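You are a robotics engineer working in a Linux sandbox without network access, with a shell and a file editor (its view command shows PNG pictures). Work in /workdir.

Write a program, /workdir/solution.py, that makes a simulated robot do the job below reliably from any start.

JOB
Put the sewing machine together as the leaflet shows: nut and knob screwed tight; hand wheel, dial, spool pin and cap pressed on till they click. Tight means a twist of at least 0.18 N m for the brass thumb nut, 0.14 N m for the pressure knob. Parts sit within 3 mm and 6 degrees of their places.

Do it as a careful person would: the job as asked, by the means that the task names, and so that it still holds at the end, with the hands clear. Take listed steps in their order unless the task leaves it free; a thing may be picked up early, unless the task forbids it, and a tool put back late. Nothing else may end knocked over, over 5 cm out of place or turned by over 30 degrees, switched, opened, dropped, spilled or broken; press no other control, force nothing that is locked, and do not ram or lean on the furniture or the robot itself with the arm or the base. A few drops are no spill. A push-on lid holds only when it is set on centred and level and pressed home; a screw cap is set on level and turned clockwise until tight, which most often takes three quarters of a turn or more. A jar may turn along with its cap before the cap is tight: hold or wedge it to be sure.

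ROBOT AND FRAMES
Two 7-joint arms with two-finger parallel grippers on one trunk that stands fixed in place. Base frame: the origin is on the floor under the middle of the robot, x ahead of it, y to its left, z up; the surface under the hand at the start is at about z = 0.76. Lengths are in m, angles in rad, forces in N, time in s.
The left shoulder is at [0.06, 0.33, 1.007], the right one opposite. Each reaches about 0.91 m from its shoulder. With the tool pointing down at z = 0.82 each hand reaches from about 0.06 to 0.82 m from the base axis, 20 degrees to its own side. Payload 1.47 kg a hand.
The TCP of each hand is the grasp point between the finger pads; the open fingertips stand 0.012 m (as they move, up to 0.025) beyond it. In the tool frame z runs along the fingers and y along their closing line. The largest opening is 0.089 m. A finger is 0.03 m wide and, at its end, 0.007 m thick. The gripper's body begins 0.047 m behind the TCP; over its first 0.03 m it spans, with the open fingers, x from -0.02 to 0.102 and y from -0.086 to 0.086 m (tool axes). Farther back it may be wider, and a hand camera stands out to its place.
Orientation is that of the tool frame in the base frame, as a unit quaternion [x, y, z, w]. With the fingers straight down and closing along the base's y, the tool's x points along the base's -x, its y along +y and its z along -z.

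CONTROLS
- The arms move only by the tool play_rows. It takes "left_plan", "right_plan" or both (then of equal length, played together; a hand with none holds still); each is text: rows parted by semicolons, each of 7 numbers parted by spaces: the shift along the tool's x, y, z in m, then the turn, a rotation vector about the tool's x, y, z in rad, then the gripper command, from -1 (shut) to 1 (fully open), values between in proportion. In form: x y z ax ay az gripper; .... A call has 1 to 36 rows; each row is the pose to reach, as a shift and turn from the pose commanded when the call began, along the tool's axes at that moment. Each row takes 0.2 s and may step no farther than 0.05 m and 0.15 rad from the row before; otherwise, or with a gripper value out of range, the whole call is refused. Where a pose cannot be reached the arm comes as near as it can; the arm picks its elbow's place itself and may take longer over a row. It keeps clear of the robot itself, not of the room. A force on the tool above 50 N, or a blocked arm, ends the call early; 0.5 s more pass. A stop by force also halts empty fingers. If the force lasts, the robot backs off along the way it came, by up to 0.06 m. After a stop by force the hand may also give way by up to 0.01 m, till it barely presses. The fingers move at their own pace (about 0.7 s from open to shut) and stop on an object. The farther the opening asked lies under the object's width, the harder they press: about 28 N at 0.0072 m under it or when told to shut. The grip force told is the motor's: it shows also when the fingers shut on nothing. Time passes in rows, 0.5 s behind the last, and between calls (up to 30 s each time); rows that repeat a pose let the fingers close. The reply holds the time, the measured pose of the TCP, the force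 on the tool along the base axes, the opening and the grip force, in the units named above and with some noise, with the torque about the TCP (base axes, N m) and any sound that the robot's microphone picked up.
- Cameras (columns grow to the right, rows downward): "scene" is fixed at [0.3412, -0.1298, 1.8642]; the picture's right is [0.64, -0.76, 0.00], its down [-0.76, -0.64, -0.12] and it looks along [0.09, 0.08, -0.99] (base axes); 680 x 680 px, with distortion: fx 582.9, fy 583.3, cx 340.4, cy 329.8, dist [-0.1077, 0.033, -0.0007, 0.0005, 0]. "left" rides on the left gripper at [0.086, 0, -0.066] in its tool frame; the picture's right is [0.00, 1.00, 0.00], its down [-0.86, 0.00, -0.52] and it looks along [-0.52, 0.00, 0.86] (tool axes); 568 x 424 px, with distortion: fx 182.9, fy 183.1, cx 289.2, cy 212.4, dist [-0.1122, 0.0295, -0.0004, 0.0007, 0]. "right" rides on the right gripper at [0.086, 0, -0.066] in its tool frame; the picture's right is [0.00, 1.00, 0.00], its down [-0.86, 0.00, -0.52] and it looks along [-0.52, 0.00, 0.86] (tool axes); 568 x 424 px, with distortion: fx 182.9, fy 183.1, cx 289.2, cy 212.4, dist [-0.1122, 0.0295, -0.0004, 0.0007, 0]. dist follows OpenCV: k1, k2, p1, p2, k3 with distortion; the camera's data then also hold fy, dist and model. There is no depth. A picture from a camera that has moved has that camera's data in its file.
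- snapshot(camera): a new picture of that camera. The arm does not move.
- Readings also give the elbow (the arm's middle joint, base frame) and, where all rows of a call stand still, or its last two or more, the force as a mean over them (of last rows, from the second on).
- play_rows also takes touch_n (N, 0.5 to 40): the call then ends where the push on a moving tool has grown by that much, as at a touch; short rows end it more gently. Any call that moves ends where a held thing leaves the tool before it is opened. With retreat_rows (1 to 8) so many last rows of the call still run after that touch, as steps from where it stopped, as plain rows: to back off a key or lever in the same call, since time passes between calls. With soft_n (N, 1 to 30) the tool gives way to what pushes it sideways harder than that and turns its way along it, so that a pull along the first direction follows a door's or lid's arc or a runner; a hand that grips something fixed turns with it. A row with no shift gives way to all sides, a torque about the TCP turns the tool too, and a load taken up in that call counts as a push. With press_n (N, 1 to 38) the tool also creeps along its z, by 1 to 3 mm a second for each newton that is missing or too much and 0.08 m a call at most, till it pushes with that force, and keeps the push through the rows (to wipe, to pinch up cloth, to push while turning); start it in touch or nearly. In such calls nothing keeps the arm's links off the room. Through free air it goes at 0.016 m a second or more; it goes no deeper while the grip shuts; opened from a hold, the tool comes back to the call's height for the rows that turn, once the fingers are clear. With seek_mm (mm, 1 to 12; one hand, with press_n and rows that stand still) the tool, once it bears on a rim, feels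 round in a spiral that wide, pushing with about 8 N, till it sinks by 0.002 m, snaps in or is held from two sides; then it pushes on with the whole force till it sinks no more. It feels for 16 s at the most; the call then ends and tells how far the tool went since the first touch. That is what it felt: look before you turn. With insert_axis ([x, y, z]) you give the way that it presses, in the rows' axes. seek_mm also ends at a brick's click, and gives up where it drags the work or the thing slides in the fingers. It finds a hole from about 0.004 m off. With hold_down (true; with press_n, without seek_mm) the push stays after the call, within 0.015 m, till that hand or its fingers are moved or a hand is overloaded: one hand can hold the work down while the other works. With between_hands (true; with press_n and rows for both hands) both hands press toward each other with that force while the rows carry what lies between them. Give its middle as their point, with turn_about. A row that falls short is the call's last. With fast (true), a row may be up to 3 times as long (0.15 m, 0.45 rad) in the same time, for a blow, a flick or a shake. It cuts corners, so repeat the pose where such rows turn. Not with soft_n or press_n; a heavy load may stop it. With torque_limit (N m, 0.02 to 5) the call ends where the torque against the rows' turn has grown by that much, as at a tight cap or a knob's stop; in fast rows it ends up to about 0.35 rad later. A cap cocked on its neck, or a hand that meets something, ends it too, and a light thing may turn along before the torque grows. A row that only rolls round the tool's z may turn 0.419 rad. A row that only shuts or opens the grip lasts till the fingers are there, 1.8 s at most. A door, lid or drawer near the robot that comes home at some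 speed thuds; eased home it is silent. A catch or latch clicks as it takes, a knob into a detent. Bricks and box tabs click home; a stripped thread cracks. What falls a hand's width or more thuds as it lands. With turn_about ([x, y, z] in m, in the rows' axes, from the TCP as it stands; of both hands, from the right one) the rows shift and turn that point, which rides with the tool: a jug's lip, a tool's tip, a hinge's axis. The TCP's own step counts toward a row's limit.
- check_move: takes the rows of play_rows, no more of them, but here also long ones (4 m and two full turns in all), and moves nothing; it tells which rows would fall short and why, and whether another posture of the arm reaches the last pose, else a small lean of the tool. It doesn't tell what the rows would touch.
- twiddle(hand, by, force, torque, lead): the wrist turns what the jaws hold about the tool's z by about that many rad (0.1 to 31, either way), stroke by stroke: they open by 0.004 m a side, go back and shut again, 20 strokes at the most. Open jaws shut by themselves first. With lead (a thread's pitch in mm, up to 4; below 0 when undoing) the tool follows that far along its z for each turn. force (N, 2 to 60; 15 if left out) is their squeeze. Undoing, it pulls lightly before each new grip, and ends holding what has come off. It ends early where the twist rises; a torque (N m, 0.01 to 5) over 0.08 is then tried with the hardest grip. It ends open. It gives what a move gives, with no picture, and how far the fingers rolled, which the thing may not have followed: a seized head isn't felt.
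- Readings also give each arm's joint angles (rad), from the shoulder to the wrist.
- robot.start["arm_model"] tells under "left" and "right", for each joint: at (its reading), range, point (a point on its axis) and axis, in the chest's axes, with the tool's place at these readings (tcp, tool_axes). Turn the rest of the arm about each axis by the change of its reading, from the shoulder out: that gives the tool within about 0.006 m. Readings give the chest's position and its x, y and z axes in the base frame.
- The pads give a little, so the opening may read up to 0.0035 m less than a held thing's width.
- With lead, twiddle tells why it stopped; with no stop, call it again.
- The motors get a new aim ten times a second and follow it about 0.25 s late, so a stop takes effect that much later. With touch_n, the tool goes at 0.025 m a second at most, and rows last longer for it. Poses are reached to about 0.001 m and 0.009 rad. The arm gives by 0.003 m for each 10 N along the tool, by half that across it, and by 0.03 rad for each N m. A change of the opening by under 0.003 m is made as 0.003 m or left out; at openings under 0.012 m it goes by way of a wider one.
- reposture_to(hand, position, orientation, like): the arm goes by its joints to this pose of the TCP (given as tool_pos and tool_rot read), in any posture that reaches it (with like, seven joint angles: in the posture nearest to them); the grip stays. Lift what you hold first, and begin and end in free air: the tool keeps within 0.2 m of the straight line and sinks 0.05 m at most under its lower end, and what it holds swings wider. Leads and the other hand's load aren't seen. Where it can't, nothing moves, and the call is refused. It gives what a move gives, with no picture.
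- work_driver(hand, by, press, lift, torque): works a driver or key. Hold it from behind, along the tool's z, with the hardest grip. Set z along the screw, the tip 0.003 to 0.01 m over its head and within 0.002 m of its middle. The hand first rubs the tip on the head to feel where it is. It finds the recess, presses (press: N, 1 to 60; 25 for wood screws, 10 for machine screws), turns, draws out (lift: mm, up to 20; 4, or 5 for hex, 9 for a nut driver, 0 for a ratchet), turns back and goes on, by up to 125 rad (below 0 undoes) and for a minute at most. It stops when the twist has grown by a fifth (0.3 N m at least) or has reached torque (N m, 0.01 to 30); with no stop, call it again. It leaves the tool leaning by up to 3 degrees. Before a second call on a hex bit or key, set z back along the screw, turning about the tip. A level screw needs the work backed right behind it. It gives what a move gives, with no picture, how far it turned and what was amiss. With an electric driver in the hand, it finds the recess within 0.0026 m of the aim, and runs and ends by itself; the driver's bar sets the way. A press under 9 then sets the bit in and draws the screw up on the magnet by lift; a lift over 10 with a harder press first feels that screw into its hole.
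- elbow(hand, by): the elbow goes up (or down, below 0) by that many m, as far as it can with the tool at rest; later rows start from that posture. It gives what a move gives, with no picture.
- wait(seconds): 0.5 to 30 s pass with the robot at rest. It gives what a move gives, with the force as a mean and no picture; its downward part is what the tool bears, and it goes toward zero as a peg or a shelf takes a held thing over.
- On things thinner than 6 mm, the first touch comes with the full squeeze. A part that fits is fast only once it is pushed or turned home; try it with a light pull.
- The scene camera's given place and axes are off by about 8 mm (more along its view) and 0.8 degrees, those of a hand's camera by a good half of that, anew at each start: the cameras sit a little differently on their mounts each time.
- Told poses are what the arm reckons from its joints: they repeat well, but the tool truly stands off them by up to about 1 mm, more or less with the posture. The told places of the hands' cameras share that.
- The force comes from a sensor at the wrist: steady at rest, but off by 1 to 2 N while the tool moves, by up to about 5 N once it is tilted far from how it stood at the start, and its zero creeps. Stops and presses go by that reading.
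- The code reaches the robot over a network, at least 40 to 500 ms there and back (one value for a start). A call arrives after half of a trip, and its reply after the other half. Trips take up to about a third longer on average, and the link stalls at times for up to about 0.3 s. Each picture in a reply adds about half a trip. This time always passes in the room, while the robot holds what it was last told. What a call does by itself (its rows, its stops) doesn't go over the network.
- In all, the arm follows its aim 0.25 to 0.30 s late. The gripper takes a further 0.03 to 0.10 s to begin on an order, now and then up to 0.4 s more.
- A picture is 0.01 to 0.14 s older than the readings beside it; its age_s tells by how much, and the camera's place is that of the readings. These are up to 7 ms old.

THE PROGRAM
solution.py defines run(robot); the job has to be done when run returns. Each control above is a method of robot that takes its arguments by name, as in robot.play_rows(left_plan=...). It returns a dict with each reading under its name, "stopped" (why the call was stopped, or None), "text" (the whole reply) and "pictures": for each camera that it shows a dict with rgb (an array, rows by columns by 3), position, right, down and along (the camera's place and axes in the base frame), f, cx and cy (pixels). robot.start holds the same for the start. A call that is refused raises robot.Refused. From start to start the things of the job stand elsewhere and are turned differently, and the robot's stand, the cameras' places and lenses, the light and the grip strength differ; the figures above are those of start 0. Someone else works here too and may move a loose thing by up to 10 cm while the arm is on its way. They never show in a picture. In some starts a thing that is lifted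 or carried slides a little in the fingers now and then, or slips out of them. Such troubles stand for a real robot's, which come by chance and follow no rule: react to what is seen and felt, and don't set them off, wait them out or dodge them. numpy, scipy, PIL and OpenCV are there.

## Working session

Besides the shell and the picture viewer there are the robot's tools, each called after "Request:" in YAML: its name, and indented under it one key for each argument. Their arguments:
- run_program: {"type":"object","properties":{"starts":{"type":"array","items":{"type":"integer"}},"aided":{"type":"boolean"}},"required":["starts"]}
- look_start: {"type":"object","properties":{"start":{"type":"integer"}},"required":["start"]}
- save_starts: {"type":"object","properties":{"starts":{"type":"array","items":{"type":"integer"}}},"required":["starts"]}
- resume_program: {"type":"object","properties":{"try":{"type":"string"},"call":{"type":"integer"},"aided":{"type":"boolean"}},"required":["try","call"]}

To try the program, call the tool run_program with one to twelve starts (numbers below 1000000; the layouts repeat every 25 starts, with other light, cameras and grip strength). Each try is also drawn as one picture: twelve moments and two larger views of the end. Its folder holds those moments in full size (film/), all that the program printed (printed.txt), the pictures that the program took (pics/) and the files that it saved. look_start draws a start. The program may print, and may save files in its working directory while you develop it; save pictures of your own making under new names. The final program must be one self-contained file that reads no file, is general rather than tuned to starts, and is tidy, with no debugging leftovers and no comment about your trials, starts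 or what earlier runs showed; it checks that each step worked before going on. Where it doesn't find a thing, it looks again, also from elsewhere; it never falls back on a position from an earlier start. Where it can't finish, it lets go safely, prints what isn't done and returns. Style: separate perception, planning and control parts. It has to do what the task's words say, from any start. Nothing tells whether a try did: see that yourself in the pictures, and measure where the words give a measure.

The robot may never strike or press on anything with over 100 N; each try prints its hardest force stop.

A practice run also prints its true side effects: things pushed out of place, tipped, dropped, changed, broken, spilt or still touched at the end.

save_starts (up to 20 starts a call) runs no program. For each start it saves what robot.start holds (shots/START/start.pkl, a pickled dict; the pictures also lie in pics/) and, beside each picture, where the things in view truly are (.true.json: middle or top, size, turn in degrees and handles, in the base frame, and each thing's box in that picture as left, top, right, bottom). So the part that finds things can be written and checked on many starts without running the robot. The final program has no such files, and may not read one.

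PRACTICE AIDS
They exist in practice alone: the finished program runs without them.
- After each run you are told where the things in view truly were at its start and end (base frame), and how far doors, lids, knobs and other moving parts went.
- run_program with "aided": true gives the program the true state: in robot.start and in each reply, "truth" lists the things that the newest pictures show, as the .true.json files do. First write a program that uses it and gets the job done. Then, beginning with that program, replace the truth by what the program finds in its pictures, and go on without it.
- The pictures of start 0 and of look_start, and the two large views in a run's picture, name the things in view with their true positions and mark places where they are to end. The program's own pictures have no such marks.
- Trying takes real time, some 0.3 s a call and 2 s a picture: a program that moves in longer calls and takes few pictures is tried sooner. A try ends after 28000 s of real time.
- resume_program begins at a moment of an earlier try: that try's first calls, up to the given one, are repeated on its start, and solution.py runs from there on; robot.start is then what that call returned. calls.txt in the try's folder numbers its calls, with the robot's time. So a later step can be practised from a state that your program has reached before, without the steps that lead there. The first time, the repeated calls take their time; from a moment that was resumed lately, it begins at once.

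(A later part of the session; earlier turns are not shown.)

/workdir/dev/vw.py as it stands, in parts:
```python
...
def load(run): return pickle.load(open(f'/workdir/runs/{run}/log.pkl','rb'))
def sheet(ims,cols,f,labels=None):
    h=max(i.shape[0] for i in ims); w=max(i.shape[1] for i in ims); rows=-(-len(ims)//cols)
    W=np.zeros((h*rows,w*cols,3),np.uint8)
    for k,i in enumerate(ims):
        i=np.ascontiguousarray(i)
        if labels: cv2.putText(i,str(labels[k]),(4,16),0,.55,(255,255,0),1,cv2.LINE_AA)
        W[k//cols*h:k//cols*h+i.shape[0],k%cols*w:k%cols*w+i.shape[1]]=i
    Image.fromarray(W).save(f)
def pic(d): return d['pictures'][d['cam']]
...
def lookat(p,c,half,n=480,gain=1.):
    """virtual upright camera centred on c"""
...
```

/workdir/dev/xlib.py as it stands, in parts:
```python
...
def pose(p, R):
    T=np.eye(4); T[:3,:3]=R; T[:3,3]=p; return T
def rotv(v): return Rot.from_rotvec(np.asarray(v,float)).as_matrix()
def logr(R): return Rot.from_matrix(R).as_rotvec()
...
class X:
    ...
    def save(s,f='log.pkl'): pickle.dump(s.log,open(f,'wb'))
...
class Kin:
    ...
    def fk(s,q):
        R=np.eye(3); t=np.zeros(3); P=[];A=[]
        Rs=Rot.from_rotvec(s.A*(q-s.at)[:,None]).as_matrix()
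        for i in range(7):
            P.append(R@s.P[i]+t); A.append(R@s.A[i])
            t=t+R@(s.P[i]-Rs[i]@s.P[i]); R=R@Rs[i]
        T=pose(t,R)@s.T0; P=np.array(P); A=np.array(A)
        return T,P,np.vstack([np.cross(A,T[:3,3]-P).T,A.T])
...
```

View /tmp/a.png

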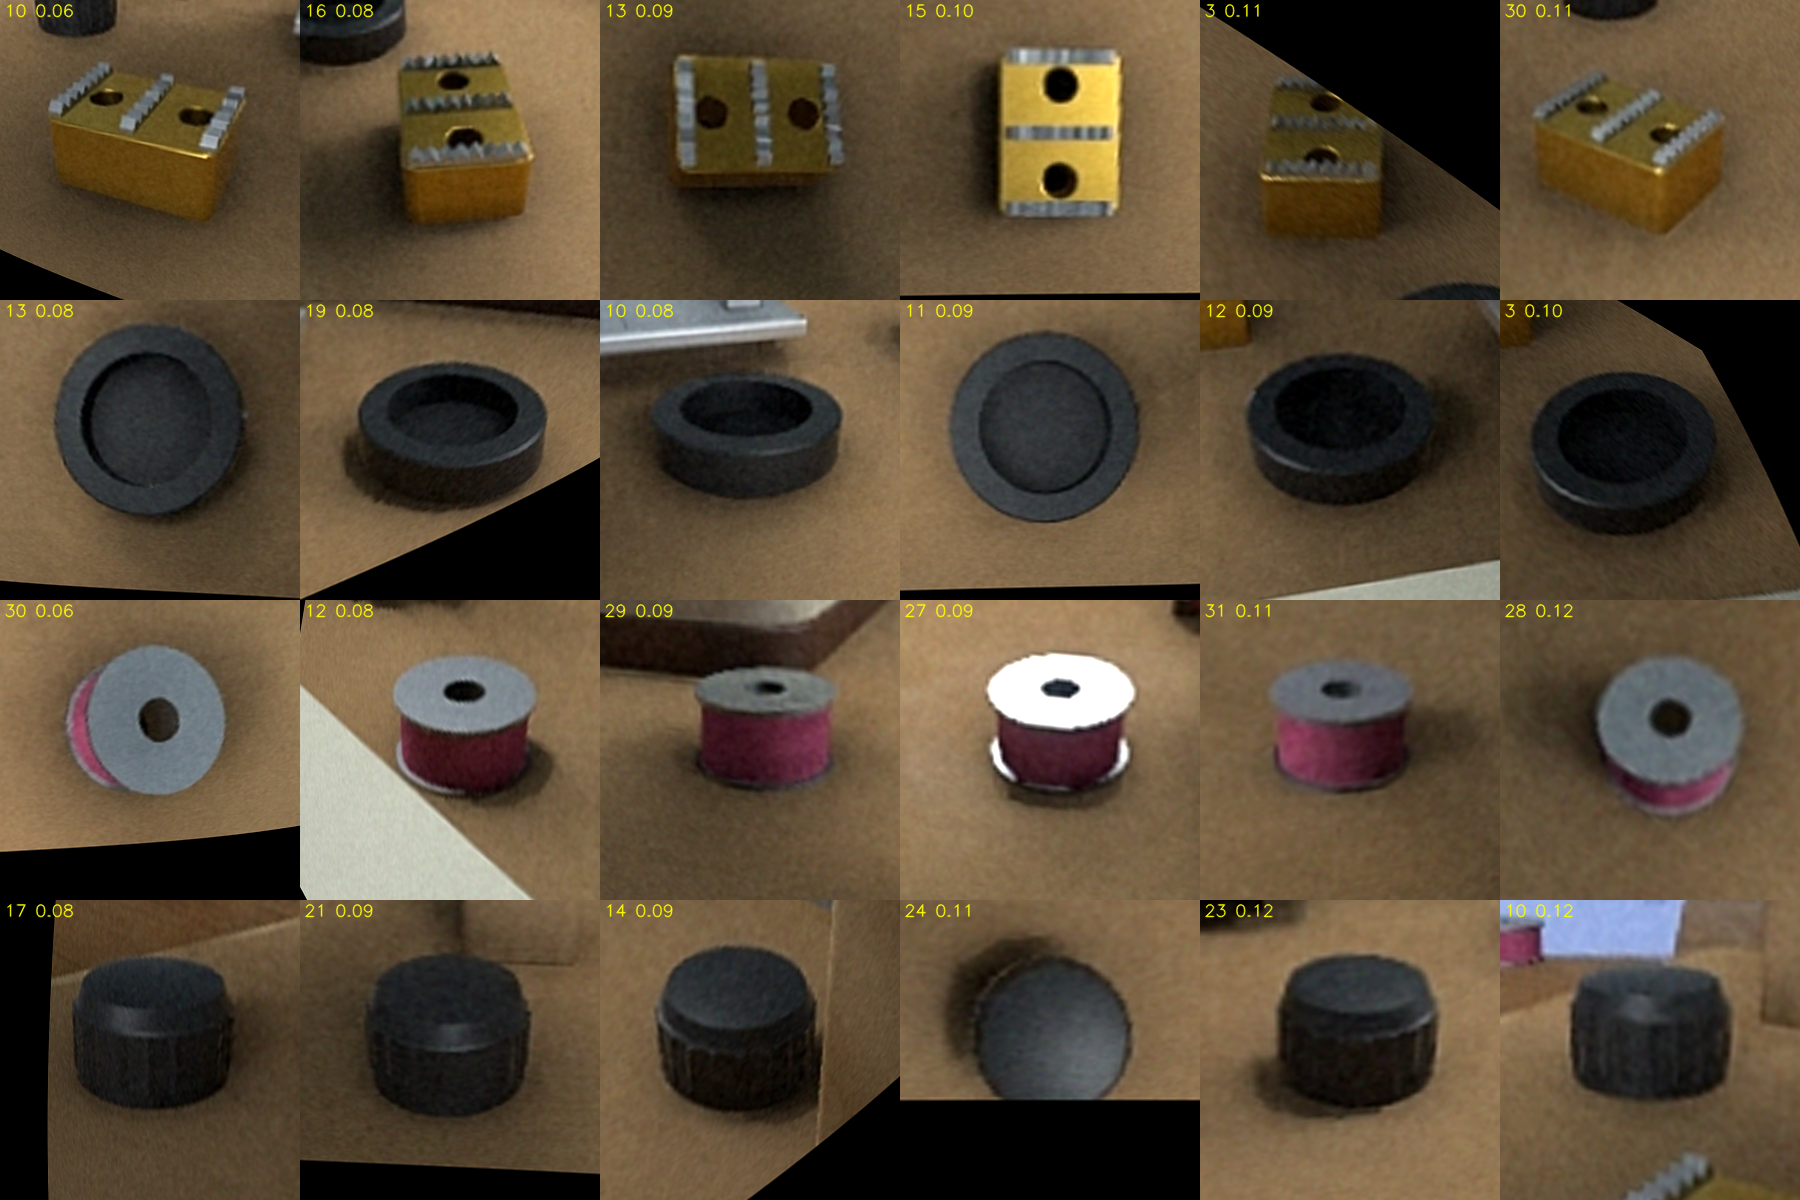

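View /tmp/b.png

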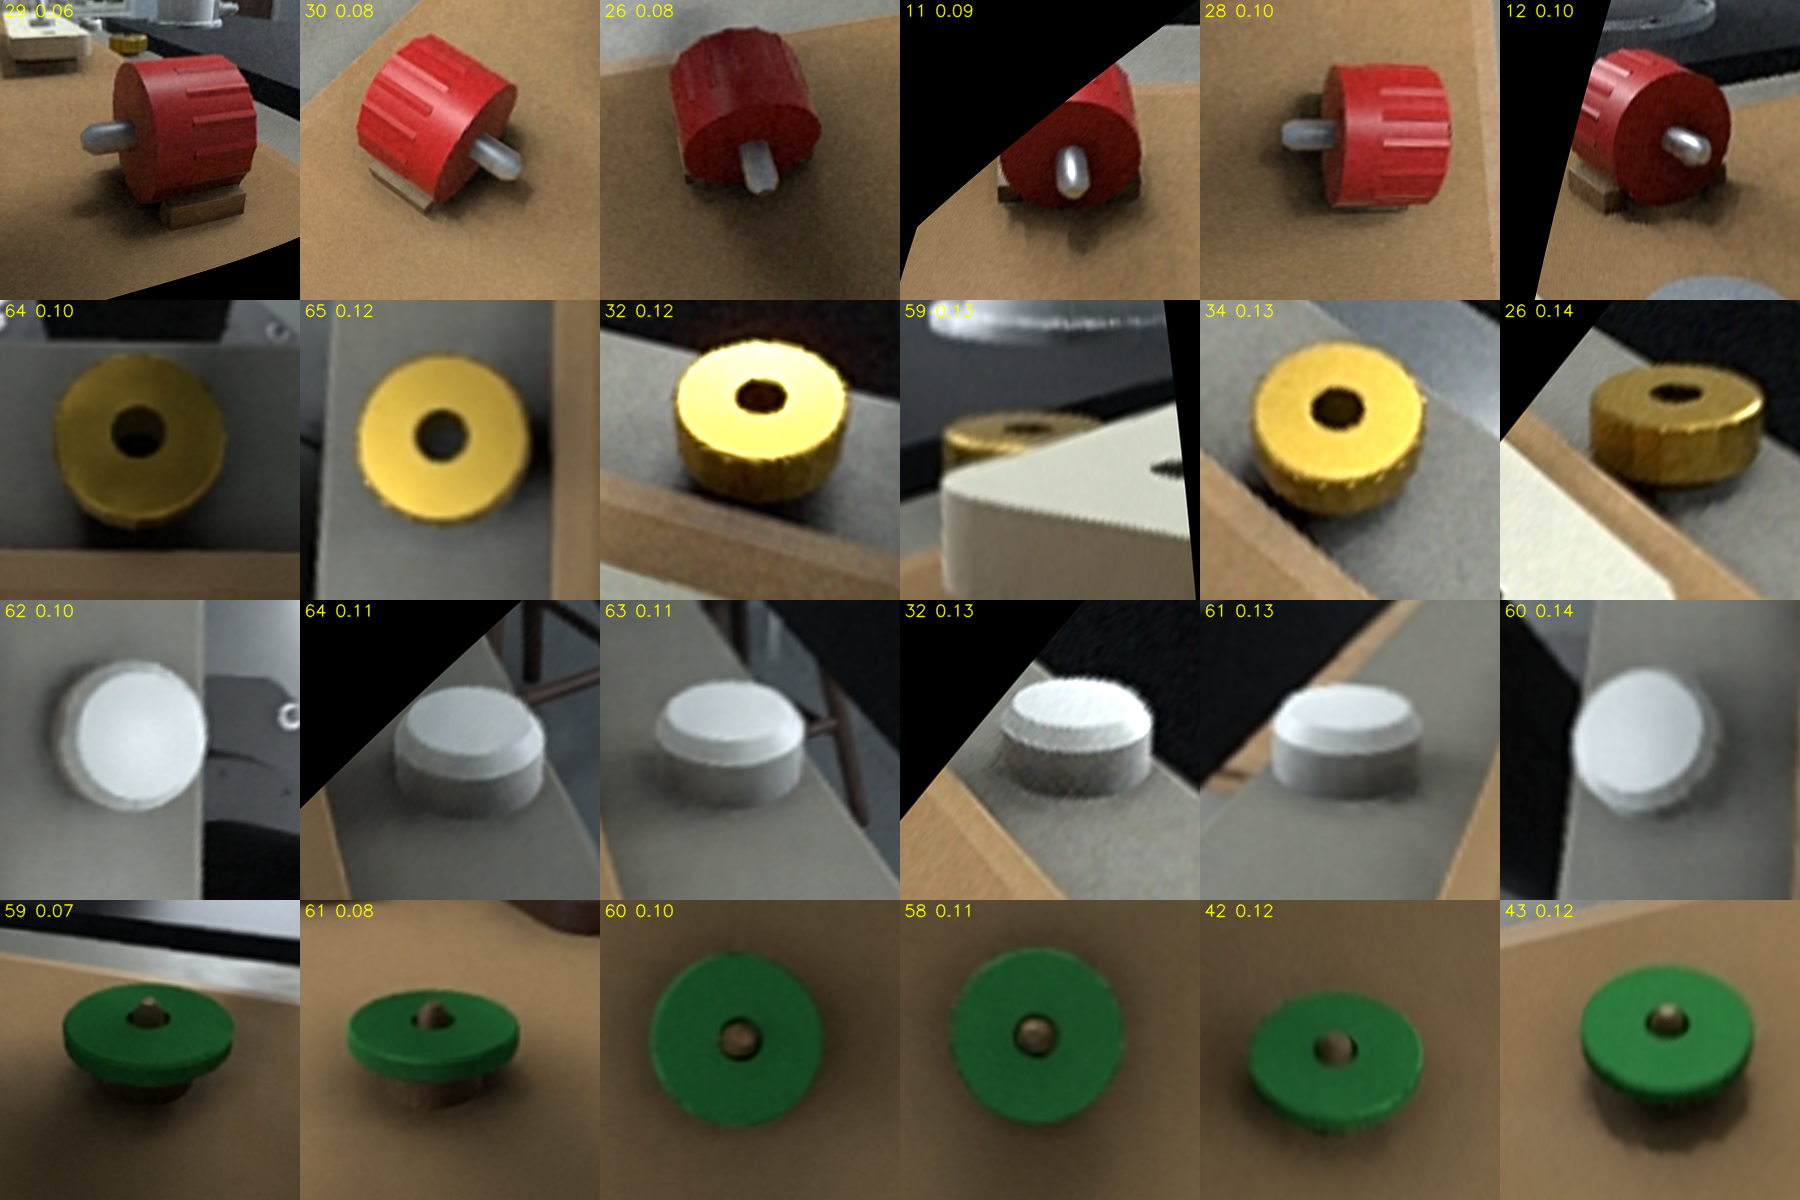

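```bash
cd /workdir; cat >> dev/vw.py <<'EOF'
def some(L,items,f,cols=4,n=420,gain=1.3):
    ims=[];lab=[]
    for c,half,ids in items:
        for i in ids: ims.append(lookat(pic(L[i]),c,half,n,gain)); lab.append(f'{i} {L[i]["tag"]}')
    sheet(ims,cols,f,lab)
EOF
python3 - <<'EOF'
import sys; sys.path.insert(0,'/workdir/dev')
from vw import *
L=load('006_start3')
some(L,[([.555,.195,.785],.06,[17,18,19,20]),([.58,.07,.85],.08,[36,37,38,41]),([.585,-.06,.84],.08,[48,50,51,52])],'/tmp/a.png')
some(L,[([.565,-.25,.80],.06,[53,54,55,56]),([.455,-.075,.81],.05,[42,43]),([.455,-.075,.935],.03,[45,46]),([.565,.28,.885],.03,[24,25]),([.33,.04,.79],.05,[32,33])],'/tmp/b.png')
EOF
```

```text
(no output)
```

View /tmp/a.png

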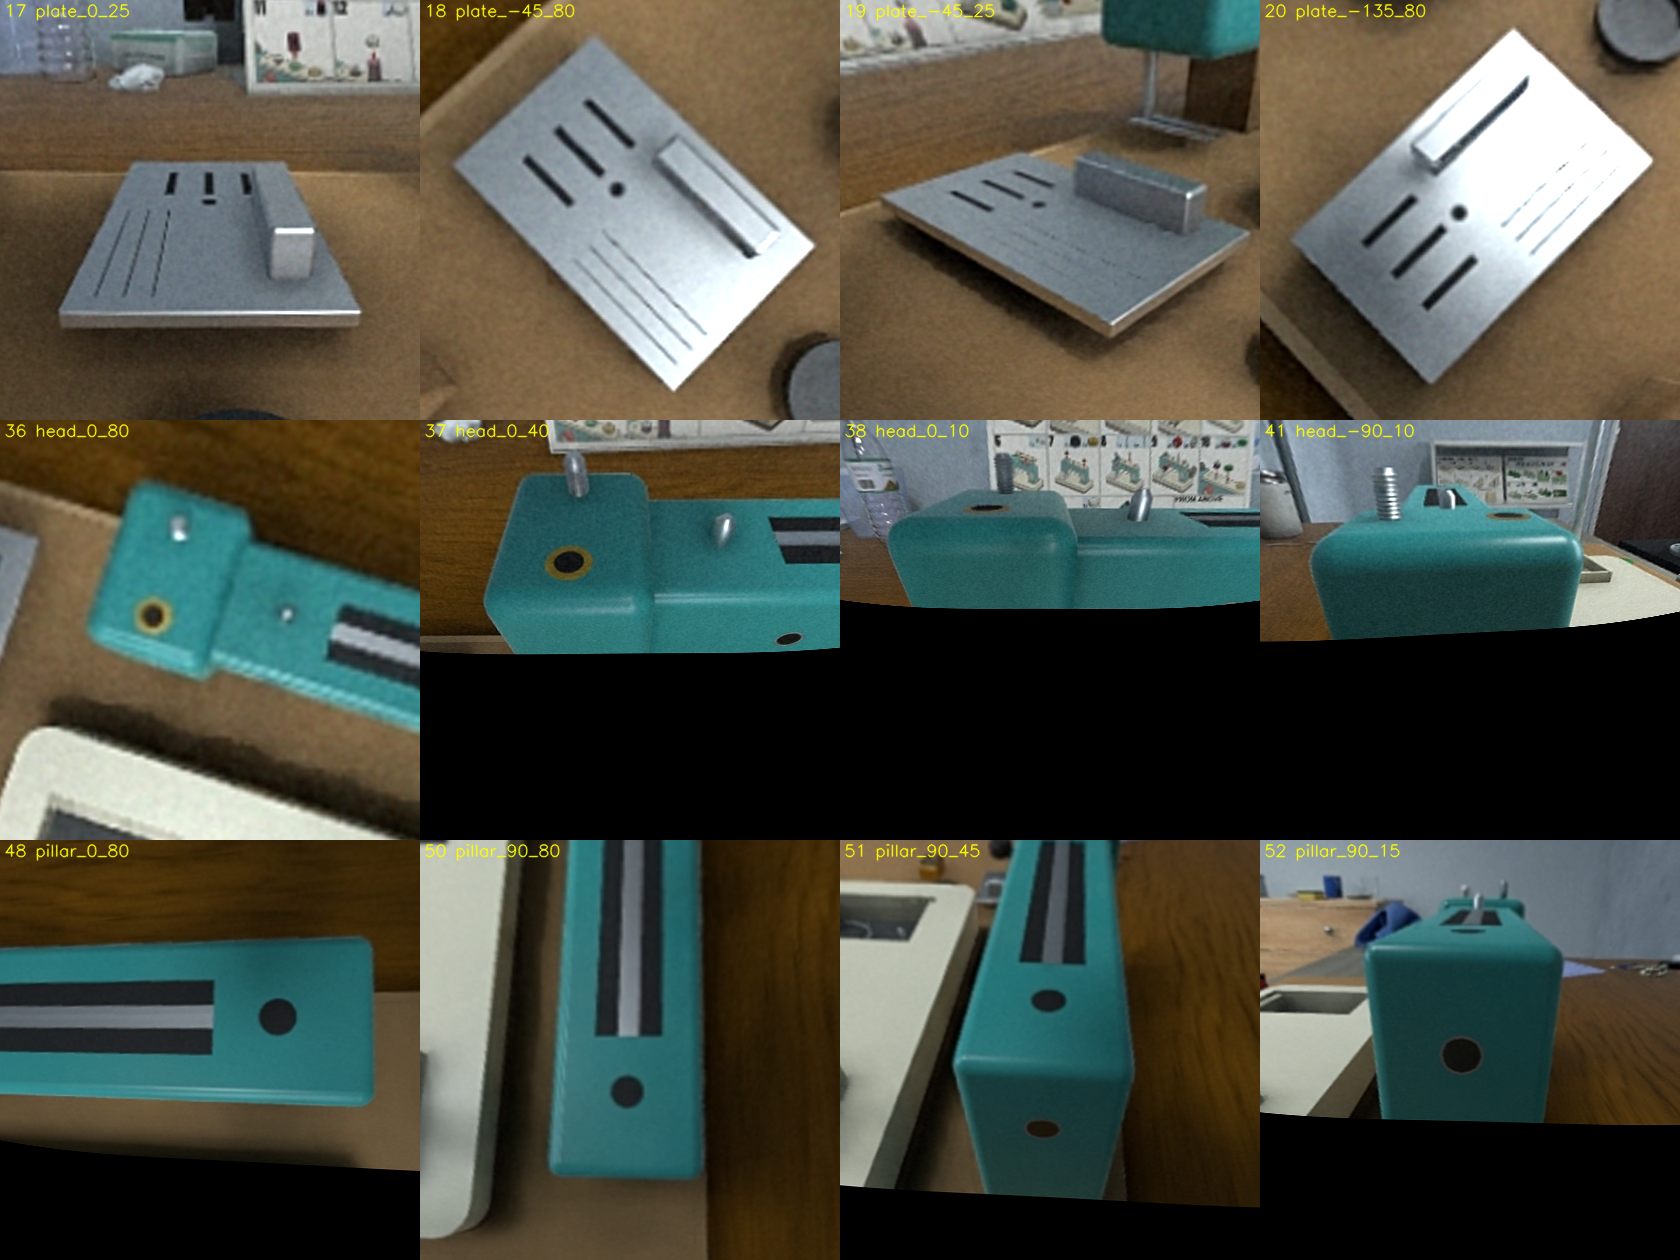

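View /tmp/b.png

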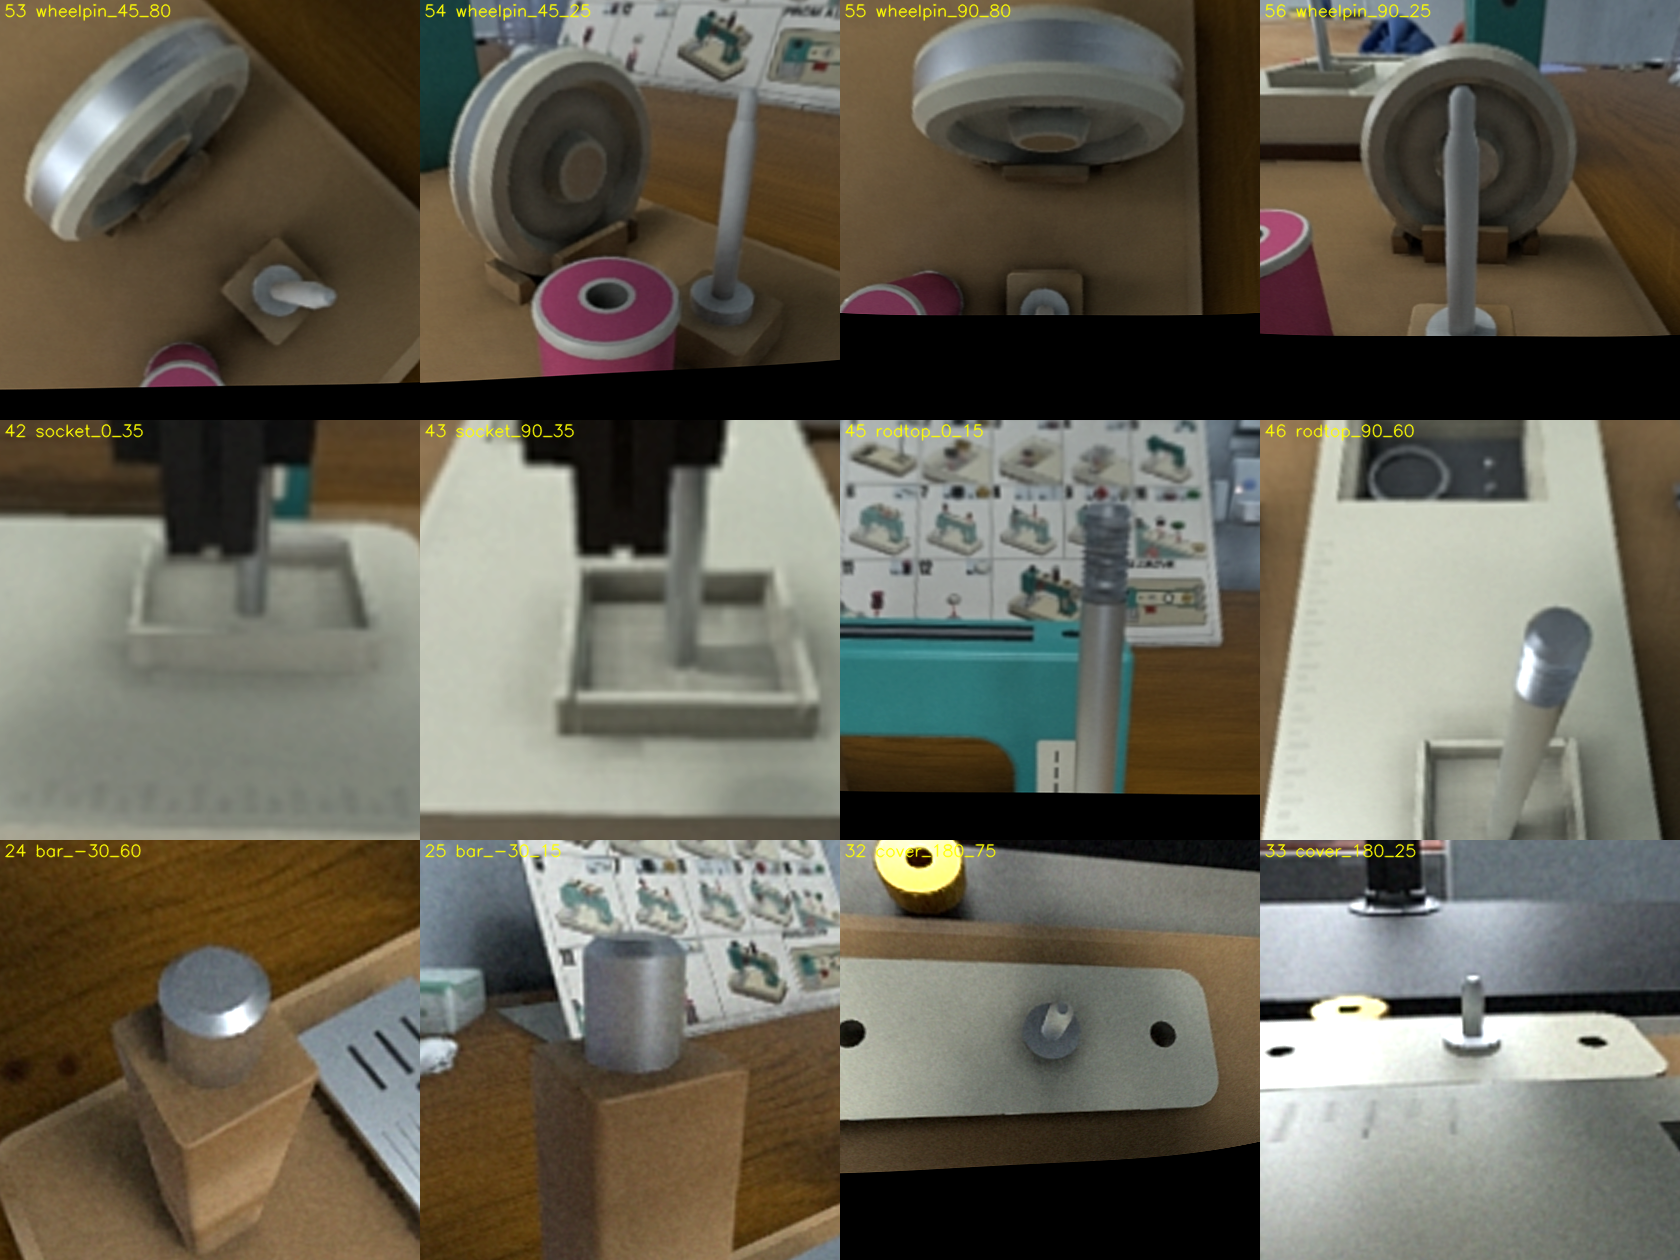

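```bash
cd /workdir
cat > /tmp/ba.py <<'EOF'
import sys; sys.path.insert(0,'/workdir/dev')
from vw import *
from xlib import *
from scipy.optimize import least_squares
np.set_printoptions(precision=4,suppress=True,linewidth=160)
L=load('006_start3')
def Tcam(p):
    R=np.c_[p['right'],p['down'],p['along']]; u,_,v=np.linalg.svd(R); return pose(p['position'],u@v)
for h in('left','right'):
    S=[d for d in L if d['cam']==h]
    Ms=[np.linalg.inv(pose(d[h+'_tool_pos'],Rot.from_quat(d[h+'_tool_rot']).as_matrix()))@Tcam(pic(d)) for d in S]
    print(h,'told mount\n',np.mean(Ms,0)[:3],'\n',np.std(Ms,0)[:3,3], {k:v for k,v in pic(S[0]).items() if k in('f','fy','cx','cy','dist')})
    sift=cv2.SIFT_create(contrastThreshold=0.015); F=[]
    for d in S:
        p=pic(d); g=cv2.resize(cv2.cvtColor(p['rgb'],cv2.COLOR_RGB2GRAY),None,fx=2,fy=2,interpolation=cv2.INTER_CUBIC); m=np.zeros_like(g); m[:690]=255; m[440:,400:760]=0
        k,de=sift.detectAndCompute(g,m); uv=(np.array([a.pt for a in k])-0.25+0.5)/2-0.5
        Kc=np.array([[p['f'],0,p['cx']],[0,p['fy'],p['cy']],[0,0,1]])
        n=cv2.undistortPointsIter(uv[:,None],Kc,p['dist'],None,None,(3,100,1e-9))[:,0] if hasattr(cv2,'undistortPointsIter') else cv2.undistortPoints(uv[:,None],Kc,p['dist'],criteria=(3,100,1e-9))[:,0]
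        F.append((np.c_[n,np.ones(len(n))],de))
    A=[];B=[];I=[];J=[]
    bf=cv2.BFMatcher()
    for i in range(len(S)):
        for j in range(i):
            for m,n in bf.knnMatch(F[i][1],F[j][1],k=2):
                if m.distance<0.7*n.distance: A.append(F[i][0][m.queryIdx]);B.append(F[j][0][m.trainIdx]);I.append(i);J.append(j)
    A=np.array(A);B=np.array(B);I=np.array(I);J=np.array(J); A/=np.linalg.norm(A,axis=1)[:,None]; B/=np.linalg.norm(B,axis=1)[:,None]
    T=np.array([Tcam(pic(d)) for d in S])
    def res(x):
        C=T@pose(x[:3],rotv(x[3:6])); a=np.einsum('nij,nj->ni',C[I,:3,:3],A); b=np.einsum('nij,nj->ni',C[J,:3,:3],B); t=C[I,:3,3]-C[J,:3,3]
        e=(np.cross(a,b)*t).sum(1)/np.sqrt((np.cross(a,t)**2).sum(1)+(np.cross(b,t)**2).sum(1)); return e*183
    x=np.zeros(6)
    for s in(3,1,.5,.3): x=least_squares(res,x,loss='cauchy',f_scale=s,x_scale=[.001]*3+[.005]*3).x
    r=res(x); print(len(r),(abs(r)<1).mean(),np.median(abs(r[abs(r)<2])),'mm',x[:3]*1000,'deg',np.degrees(x[3:]))
    np.save(f'/workdir/dev/cal006_{h}.npy',x)
print(cv2.__version__,np.__version__)
for s in range(0,25,4):
    st=pickle.load(open(f'/workdir/shots/{s}/start.pkl','rb'))
    for h in('left','right'):
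        p=st['pictures'][h]; M=np.linalg.inv(pose(st[h+'_tool_pos'],Rot.from_quat(st[h+'_tool_rot']).as_matrix()))@Tcam(p); print(s,h,M[:3,3],M[:3,2],p['f'],p['cx'],p['cy'],p['dist'],p['rgb'].shape)
EOF
python3 /tmp/ba.py
```

```text
left told mount
 [[ 0.0002 -0.8559 -0.5172  0.0864]
 [ 1.      0.0001  0.0003 -0.0003]
 [-0.0002 -0.5172  0.8559 -0.0665]] 
 [0.0007 0.0009 0.0006] {'f': 182.9, 'cx': 289.2, 'cy': 212.4, 'fy': 183.1, 'dist': array([-0.1122,  0.0295, -0.0004,  0.0007,  0.    ])}
21304 0.19212354487420202 0.21191284540600144 mm [ 0.7365 -3.2908 -1.7018] deg [-0.1038 -0.1792 -0.218 ]
right told mount
 [[ 0.0002 -0.8561 -0.5168  0.0862]
 [ 1.      0.0004 -0.0002  0.    ]
 [ 0.0004 -0.5168  0.8561 -0.0667]] 
 [0.0003 0.0002 0.0002] {'f': 182.9, 'cx': 289.2, 'cy': 212.4, 'fy': 183.1, 'dist': array([-0.1122,  0.0295, -0.0004,  0.0007,  0.    ])}
5923 0.34475772412628736 0.16851005333883706 mm [-0.6509  1.5594 -4.1567] deg [ 0.0546  0.0285 -0.8054]
4.12.0 2.3.5
0 left [ 0.0865  0.0016 -0.0663] [-0.5176  0.0002  0.8556] 182.9 289.2 212.4 [-0.1122  0.0295 -0.0004  0.0007  0.    ] (424, 568, 3)
0 right [ 0.0867  0.     -0.067 ] [-0.517   0.0002  0.856 ] 182.9 289.2 212.4 [-0.1122  0.0295 -0.0004  0.0007  0.    ] (424, 568, 3)
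4 left [ 0.0853  0.0004 -0.0665] [-0.5177  0.0012  0.8555] 182.9 289.2 212.4 [-0.1122  0.0295 -0.0004  0.0007  0.    ] (424, 568, 3)
4 right [ 0.0862  0.     -0.0666] [-0.5181  0.0007  0.8553] 182.9 289.2 212.4 [-0.1122  0.0295 -0.0004  0.0007  0.    ] (424, 568, 3)
8 left [ 0.0879  0.0003 -0.0664] [-0.516   0.0003  0.8566] 182.9 289.2 212.4 [-0.1122  0.0295 -0.0004  0.0007  0.    ] (424, 568, 3)
8 right [ 0.0866 -0.0002 -0.0665] [-0.5164  0.0013  0.8564] 182.9 289.2 212.4 [-0.1122  0.0295 -0.0004  0.0007  0.    ] (424, 568, 3)
12 left [ 0.0847 -0.0002 -0.0665] [-0.5157  0.001   0.8568] 182.9 289.2 212.4 [-0.1122  0.0295 -0.0004  0.0007  0.    ] (424, 568, 3)
12 right [ 0.0862  0.0003 -0.0668] [-0.5168  0.0012  0.8561] 182.9 289.2 212.4 [-0.1122  0.0295 -0.0004  0.0007  0.    ] (424, 568, 3)
16 left [ 0.0878  0.0003 -0.0666] [-0.5168 -0.0009  0.8561] 182.9 289.2 212.4 [-0.1122  0.0295 -0.0004  0.0007  0.    ] (424, 568, 3)
16 right [ 0.0865 -0.0001 -0.0671] [-0.5171 -0.0004  0.8559] 182.9 289.2 212.4 [-0.1122  0.0295 -0.0004  0.0007  0.    ] (424, 568, 3)
20 left [ 0.0867  0.0012 -0.0664] [-0.5172 -0.0003  0.8559] 182.9 289.2 212.4 [-0.1122  0.0295 -0.0004  0.0007  0.    ] (424, 568, 3)
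20 right [ 0.0865  0.0002 -0.0667] [-0.5169 -0.0011  0.8561] 182.9 289.2 212.4 [-0.1122  0.0295 -0.0004  0.0007  0.    ] (424, 568, 3)
24 left [ 0.0852 -0.0008 -0.0664] [-0.5165 -0.0015  0.8563] 182.9 289.2 212.4 [-0.1122  0.0295 -0.0004  0.0007  0.    ] (424, 568, 3)
24 right [ 0.0864  0.     -0.0668] [-0.5171 -0.0018  0.8559] 182.9 289.2 212.4 [-0.1122  0.0295 -0.0004  0.0007  0.    ] (424, 568, 3)
```

```bash
cd /workdir; cat > /tmp/t.py <<'EOF'
import sys; sys.path.insert(0,'/workdir/dev')
from vw import *
from xlib import *
np.set_printoptions(precision=2,suppress=True,linewidth=160)
L=load('006_start3'); st=pickle.load(open('/workdir/shots/3/start.pkl','rb'))
def Tcam(p):
    R=np.c_[p['right'],p['down'],p['along']]; u,_,v=np.linalg.svd(R); return pose(p['position'],u@v)
a=math.asin(0.517); M=pose([.0863,0,-.0666],np.array([[0,-math.cos(a),-math.sin(a)],[1,0,0],[0,-math.sin(a),math.cos(a)]]))
for h in('left','right'):
    K=Kin(st,h)
    for d in [d for d in L if d['cam']==h][:22]:
        T=pose(d[h+'_tool_pos'],Rot.from_quat(d[h+'_tool_rot']).as_matrix()); C=Tcam(pic(d))@np.linalg.inv(M); F=K.fk(np.array(d[h+'_joint angles']))[0]
        print(h,d['tag'].ljust(16),T[:3,3],'cam-tool base',(C[:3,3]-T[:3,3])*1e3,'tool',T[:3,:3].T@(C[:3,3]-T[:3,3])*1e3,'rot',np.degrees(logr(C[:3,:3]@T[:3,:3].T)),'fk-tool',(F[:3,3]-T[:3,3])*1e3,pic(d)['age_s'])
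EOF
python3 /tmp/t.py
```

```text
left well_0_85        [0.5  0.08 0.87] cam-tool base [-1.25  0.27  0.01] tool [1.23 0.26 0.24] rot [-0.02 -0.1   0.04] fk-tool [0.07 0.39 0.2 ] 0.092
left well_0_55        [0.5  0.08 0.85] cam-tool base [-1.28  0.04  0.04] tool [ 1.04  0.05 -0.75] rot [ 0.04 -0.07  0.01] fk-tool [-0.14 -0.28 -0.01] 0.09
left well_180_85      [0.37 0.07 0.84] cam-tool base [-1.1   0.24 -0.72] tool [-1.05 -0.24  0.79] rot [ 0.   -0.03 -0.02] fk-tool [ 0.1  -0.2  -0.44] 0.096
left well_180_55      [0.39 0.08 0.85] cam-tool base [-1.32  0.26 -0.44] tool [-0.84 -0.26  1.11] rot [-0.03 -0.03  0.05] fk-tool [-0.16 -0.33  0.12] 0.075
left well_-90_85      [0.44 0.   0.91] cam-tool base [-1.26  0.27  0.03] tool [ 0.27 -1.25 -0.05] rot [-0.12 -0.04  0.03] fk-tool [-0.05  0.56 -0.39] 0.07
left well_-90_55      [0.44 0.02 0.85] cam-tool base [-1.12 -0.11  0.03] tool [-0.11 -1.12  0.03] rot [-0.08 -0.09 -0.05] fk-tool [ 0.4  -0.14  0.32] 0.08
left well_90_85       [0.45 0.16 0.84] cam-tool base [-1.13  0.   -0.36] tool [0.02 1.13 0.36] rot [-0.05 -0.06  0.06] fk-tool [ 0.28  0.63 -0.34] 0.089
left well_90_55       [0.45 0.13 0.85] cam-tool base [-1.35  0.18 -0.17] tool [-0.05  1.35  0.25] rot [-0.01 -0.04  0.02] fk-tool [-0.47 -0.03 -0.23] 0.091
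left dogcase_0_80     [0.53 0.22 0.89] cam-tool base [-1.3   0.17  0.08] tool [ 1.27  0.17 -0.28] rot [-0.03 -0.09  0.01] fk-tool [-0.1   0.47  0.32] 0.072
left dogcase_0_35     [0.5  0.21 0.85] cam-tool base [-0.91  0.4   0.29] tool [ 0.29  0.4  -0.91] rot [-0.05 -0.14  0.  ] fk-tool [ 0.04 -0.52  0.27] 0.066
left dogcase_90_80    [0.46 0.29 0.84] cam-tool base [-1.19 -0.11  0.04] tool [ 0.1   1.19 -0.05] rot [-0.13 -0.13  0.04] fk-tool [-0.02 -0.26  0.22] 0.071
left dogcase_90_35    [0.46 0.23 0.85] cam-tool base [-1.44  0.38 -0.08] tool [-0.25  1.44  0.31] rot [-0.07 -0.08 -0.06] fk-tool [-0.26  0.21  0.14] 0.072
left dogcase_180_80   [0.38 0.21 0.82] cam-tool base [-1.28  0.13 -0.2 ] tool [-1.24 -0.13  0.39] rot [-0.01 -0.14  0.02] fk-tool [ 0.14  0.48 -0.27] 0.095
left dogcase_180_35   [0.5  0.22 0.9 ] cam-tool base [-1.64 -0.18 -0.19] tool [-0.81  0.19  1.44] rot [-0.05 -0.1   0.04] fk-tool [ 0.11 -0.24  0.1 ] 0.09
left dogcase_-90_80   [0.46 0.14 0.85] cam-tool base [-1.26  0.43 -0.27] tool [ 0.47 -1.26  0.2 ] rot [-0.04 -0.07  0.05] fk-tool [ 0.04 -0.26 -0.04] 0.07
left dogcase_-90_35   [0.46 0.2  0.84] cam-tool base [-1.34  0.12 -0.11] tool [ 0.17 -1.34  0.01] rot [-0.07  0.01 -0.1 ] fk-tool [ 0.37  0.63 -0.23] 0.089
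left plate_0_25       [0.55 0.2  0.86] cam-tool base [-1.27  0.11  0.37] tool [ 0.55  0.1  -1.2 ] rot [-0.04  0.01  0.13] fk-tool [-0.63 -0.05 -0.25] 0.086
left plate_-45_80     [0.6  0.15 0.92] cam-tool base [-1.36 -0.12  0.22] tool [ 0.83 -1.04 -0.36] rot [-0.03 -0.13  0.06] fk-tool [0.31 0.38 0.08] 0.088
left plate_-45_25     [0.52 0.23 0.9 ] cam-tool base [-1.19 -0.22 -0.23] tool [ 0.51 -1.   -0.51] rot [-0.03 -0.04  0.06] fk-tool [ 0.3  -0.06  0.09] 0.069
left plate_-135_80    [0.51 0.15 0.92] cam-tool base [-1.02  0.22  0.01] tool [-0.56 -0.87  0.08] rot [-0.05 -0.09  0.07] fk-tool [ 0.1   0.17 -0.1 ] 0.094
left knobbar_0_20     [0.5  0.28 0.9 ] cam-tool base [-1.17  0.27  0.24] tool [ 0.19  0.26 -1.18] rot [-0.01 -0.05  0.06] fk-tool [-0.09 -0.   -0.22] 0.069
left knobbar_-90_60   [0.54 0.27 0.95] cam-tool base [-1.55  0.09 -0.  ] tool [ 0.08 -1.55 -0.03] rot [ 0.03 -0.07 -0.02] fk-tool [-0.24  0.3  -0.2 ] 0.097
right socket_0_35      [ 0.39 -0.08  0.89] cam-tool base [-0.06 -0.42  0.43] tool [-0.12 -0.42 -0.41] rot [ 0.04 -0.01 -0.02] fk-tool [-0.05  0.48  0.2 ] 0.08
right socket_90_35     [ 0.45 -0.14  0.9 ] cam-tool base [-0.13 -0.   -0.08] tool [0.04 0.13 0.07] rot [-0.04 -0.   -0.02] fk-tool [-0.68  0.32 -0.9 ] 0.067
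right rodtop_0_60      [ 0.52 -0.08  0.99] cam-tool base [ 0.36 -0.17  0.23] tool [-0.43 -0.17 -0.02] rot [-0.09 -0.01 -0.04] fk-tool [ 0.68 -0.51  0.31] 0.085
right rodtop_0_15      [ 0.47 -0.08  1.02] cam-tool base [ 0.31 -0.32  0.46] tool [-0.53 -0.32  0.17] rot [-0.06 -0.01 -0.04] fk-tool [ 0.22 -0.14 -0.09] 0.088
right rodtop_90_60     [ 0.45 -0.01  0.99] cam-tool base [ 0.23 -0.18  0.26] tool [ 0.04 -0.23 -0.31] rot [-0.1  -0.15 -0.  ] fk-tool [ 0.44 -0.04  0.29] 0.095
right rodtop_90_15     [ 0.46 -0.06  1.02] cam-tool base [-0.33  0.22  0.41] tool [-0.46  0.33  0.1 ] rot [-0.   -0.09  0.05] fk-tool [0.23 0.17 0.8 ] 0.064
right pillar_0_80      [ 0.67 -0.08  0.92] cam-tool base [-0.15 -0.    0.08] tool [ 0.13 -0.   -0.1 ] rot [-0.03 -0.16 -0.02] fk-tool [0.1  0.88 0.06] 0.08
right pillar_0_45      [ 0.55 -0.08  0.97] cam-tool base [-0.2  -0.1   0.27] tool [ 0.13 -0.1  -0.31] rot [-0.02 -0.06 -0.  ] fk-tool [-0.44 -0.24 -0.23] 0.079
right pillar_90_80     [ 0.59 -0.01  0.97] cam-tool base [-0.02 -0.36  0.3 ] tool [ 0.31  0.02 -0.35] rot [-0.05 -0.    0.  ] fk-tool [-0.27  0.17  0.71] 0.084
right pillar_90_45     [ 0.59 -0.06  0.97] cam-tool base [-0.03  0.04 -0.15] tool [0.07 0.03 0.14] rot [-0.09 -0.02 -0.03] fk-tool [-0.27  0.06  0.33] 0.066
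right pillar_90_15     [ 0.59 -0.09  0.96] cam-tool base [-0.31  0.38  0.04] tool [-0.14  0.31  0.35] rot [-0.05 -0.02  0.02] fk-tool [-0.31  0.96 -0.47] 0.092
right wheelpin_45_80   [ 0.61 -0.19  0.89] cam-tool base [-0.11 -0.38  0.39] tool [ 0.28 -0.19 -0.44] rot [-0.03 -0.09 -0.03] fk-tool [0.18 0.57 0.62] 0.085
right wheelpin_45_25   [ 0.55 -0.25  0.9 ] cam-tool base [-0.01  0.47  0.54] tool [-0.63  0.34  0.06] rot [-0.13 -0.06 -0.04] fk-tool [ 0.18 -0.62  0.08] 0.089
right wheelpin_90_80   [ 0.57 -0.16  0.85] cam-tool base [ 0.21 -0.23  0.07] tool [ 0.21 -0.21 -0.1 ] rot [-0.01 -0.03 -0.02] fk-tool [-0.22  0.7  -0.39] 0.065
right wheelpin_90_25   [ 0.57 -0.24  0.9 ] cam-tool base [-0.07  0.06  0.33] tool [-0.32  0.07 -0.1 ] rot [-0.08 -0.03 -0.09] fk-tool [-0.36 -0.28 -0.38] 0.075
right wheelpin_-45_80  [ 0.62 -0.3   0.84] cam-tool base [-0.09 -0.34  0.48] tool [-0.25 -0.3  -0.45] rot [-0.04 -0.1  -0.06] fk-tool [-0.04 -0.96 -0.03] 0.086
right feltcap_180_80   [ 0.23 -0.18  0.87] cam-tool base [ 0.04 -0.1   0.14] tool [ 0.02  0.1  -0.15] rot [-0.01 -0.05  0.03] fk-tool [-0.36  0.09  0.18] 0.075
right feltcap_180_25   [ 0.28 -0.18  0.84] cam-tool base [-0.23 -0.46  0.01] tool [-0.16  0.46  0.17] rot [-0.01 -0.05  0.01] fk-tool [-0.01 -0.4  -0.13] 0.086
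right feltcap_90_80    [ 0.3  -0.11  0.85] cam-tool base [ 0.15 -0.21  0.07] tool [ 0.19 -0.16 -0.1 ] rot [-0.01 -0.   -0.05] fk-tool [ 0.23  0.12 -0.17] 0.066
right feltcap_90_25    [ 0.3  -0.19  0.87] cam-tool base [-0.31  0.32  0.02] tool [-0.15  0.31  0.28] rot [-0.02 -0.04  0.05] fk-tool [0.15 0.12 0.19] 0.082
right feltcap_-90_80   [ 0.3  -0.25  0.85] cam-tool base [0.1  0.06 0.4 ] tool [-0.   0.1 -0.4] rot [-0.07 -0.11  0.04] fk-tool [-0.1   0.33  0.03] 0.085
right feltcap_-90_25   [ 0.3  -0.13  0.89] cam-tool base [-0.02 -0.39  0.17] tool [-0.32 -0.02  0.28] rot [-0.07 -0.03  0.07] fk-tool [-0.15  0.71 -0.  ] 0.07
```

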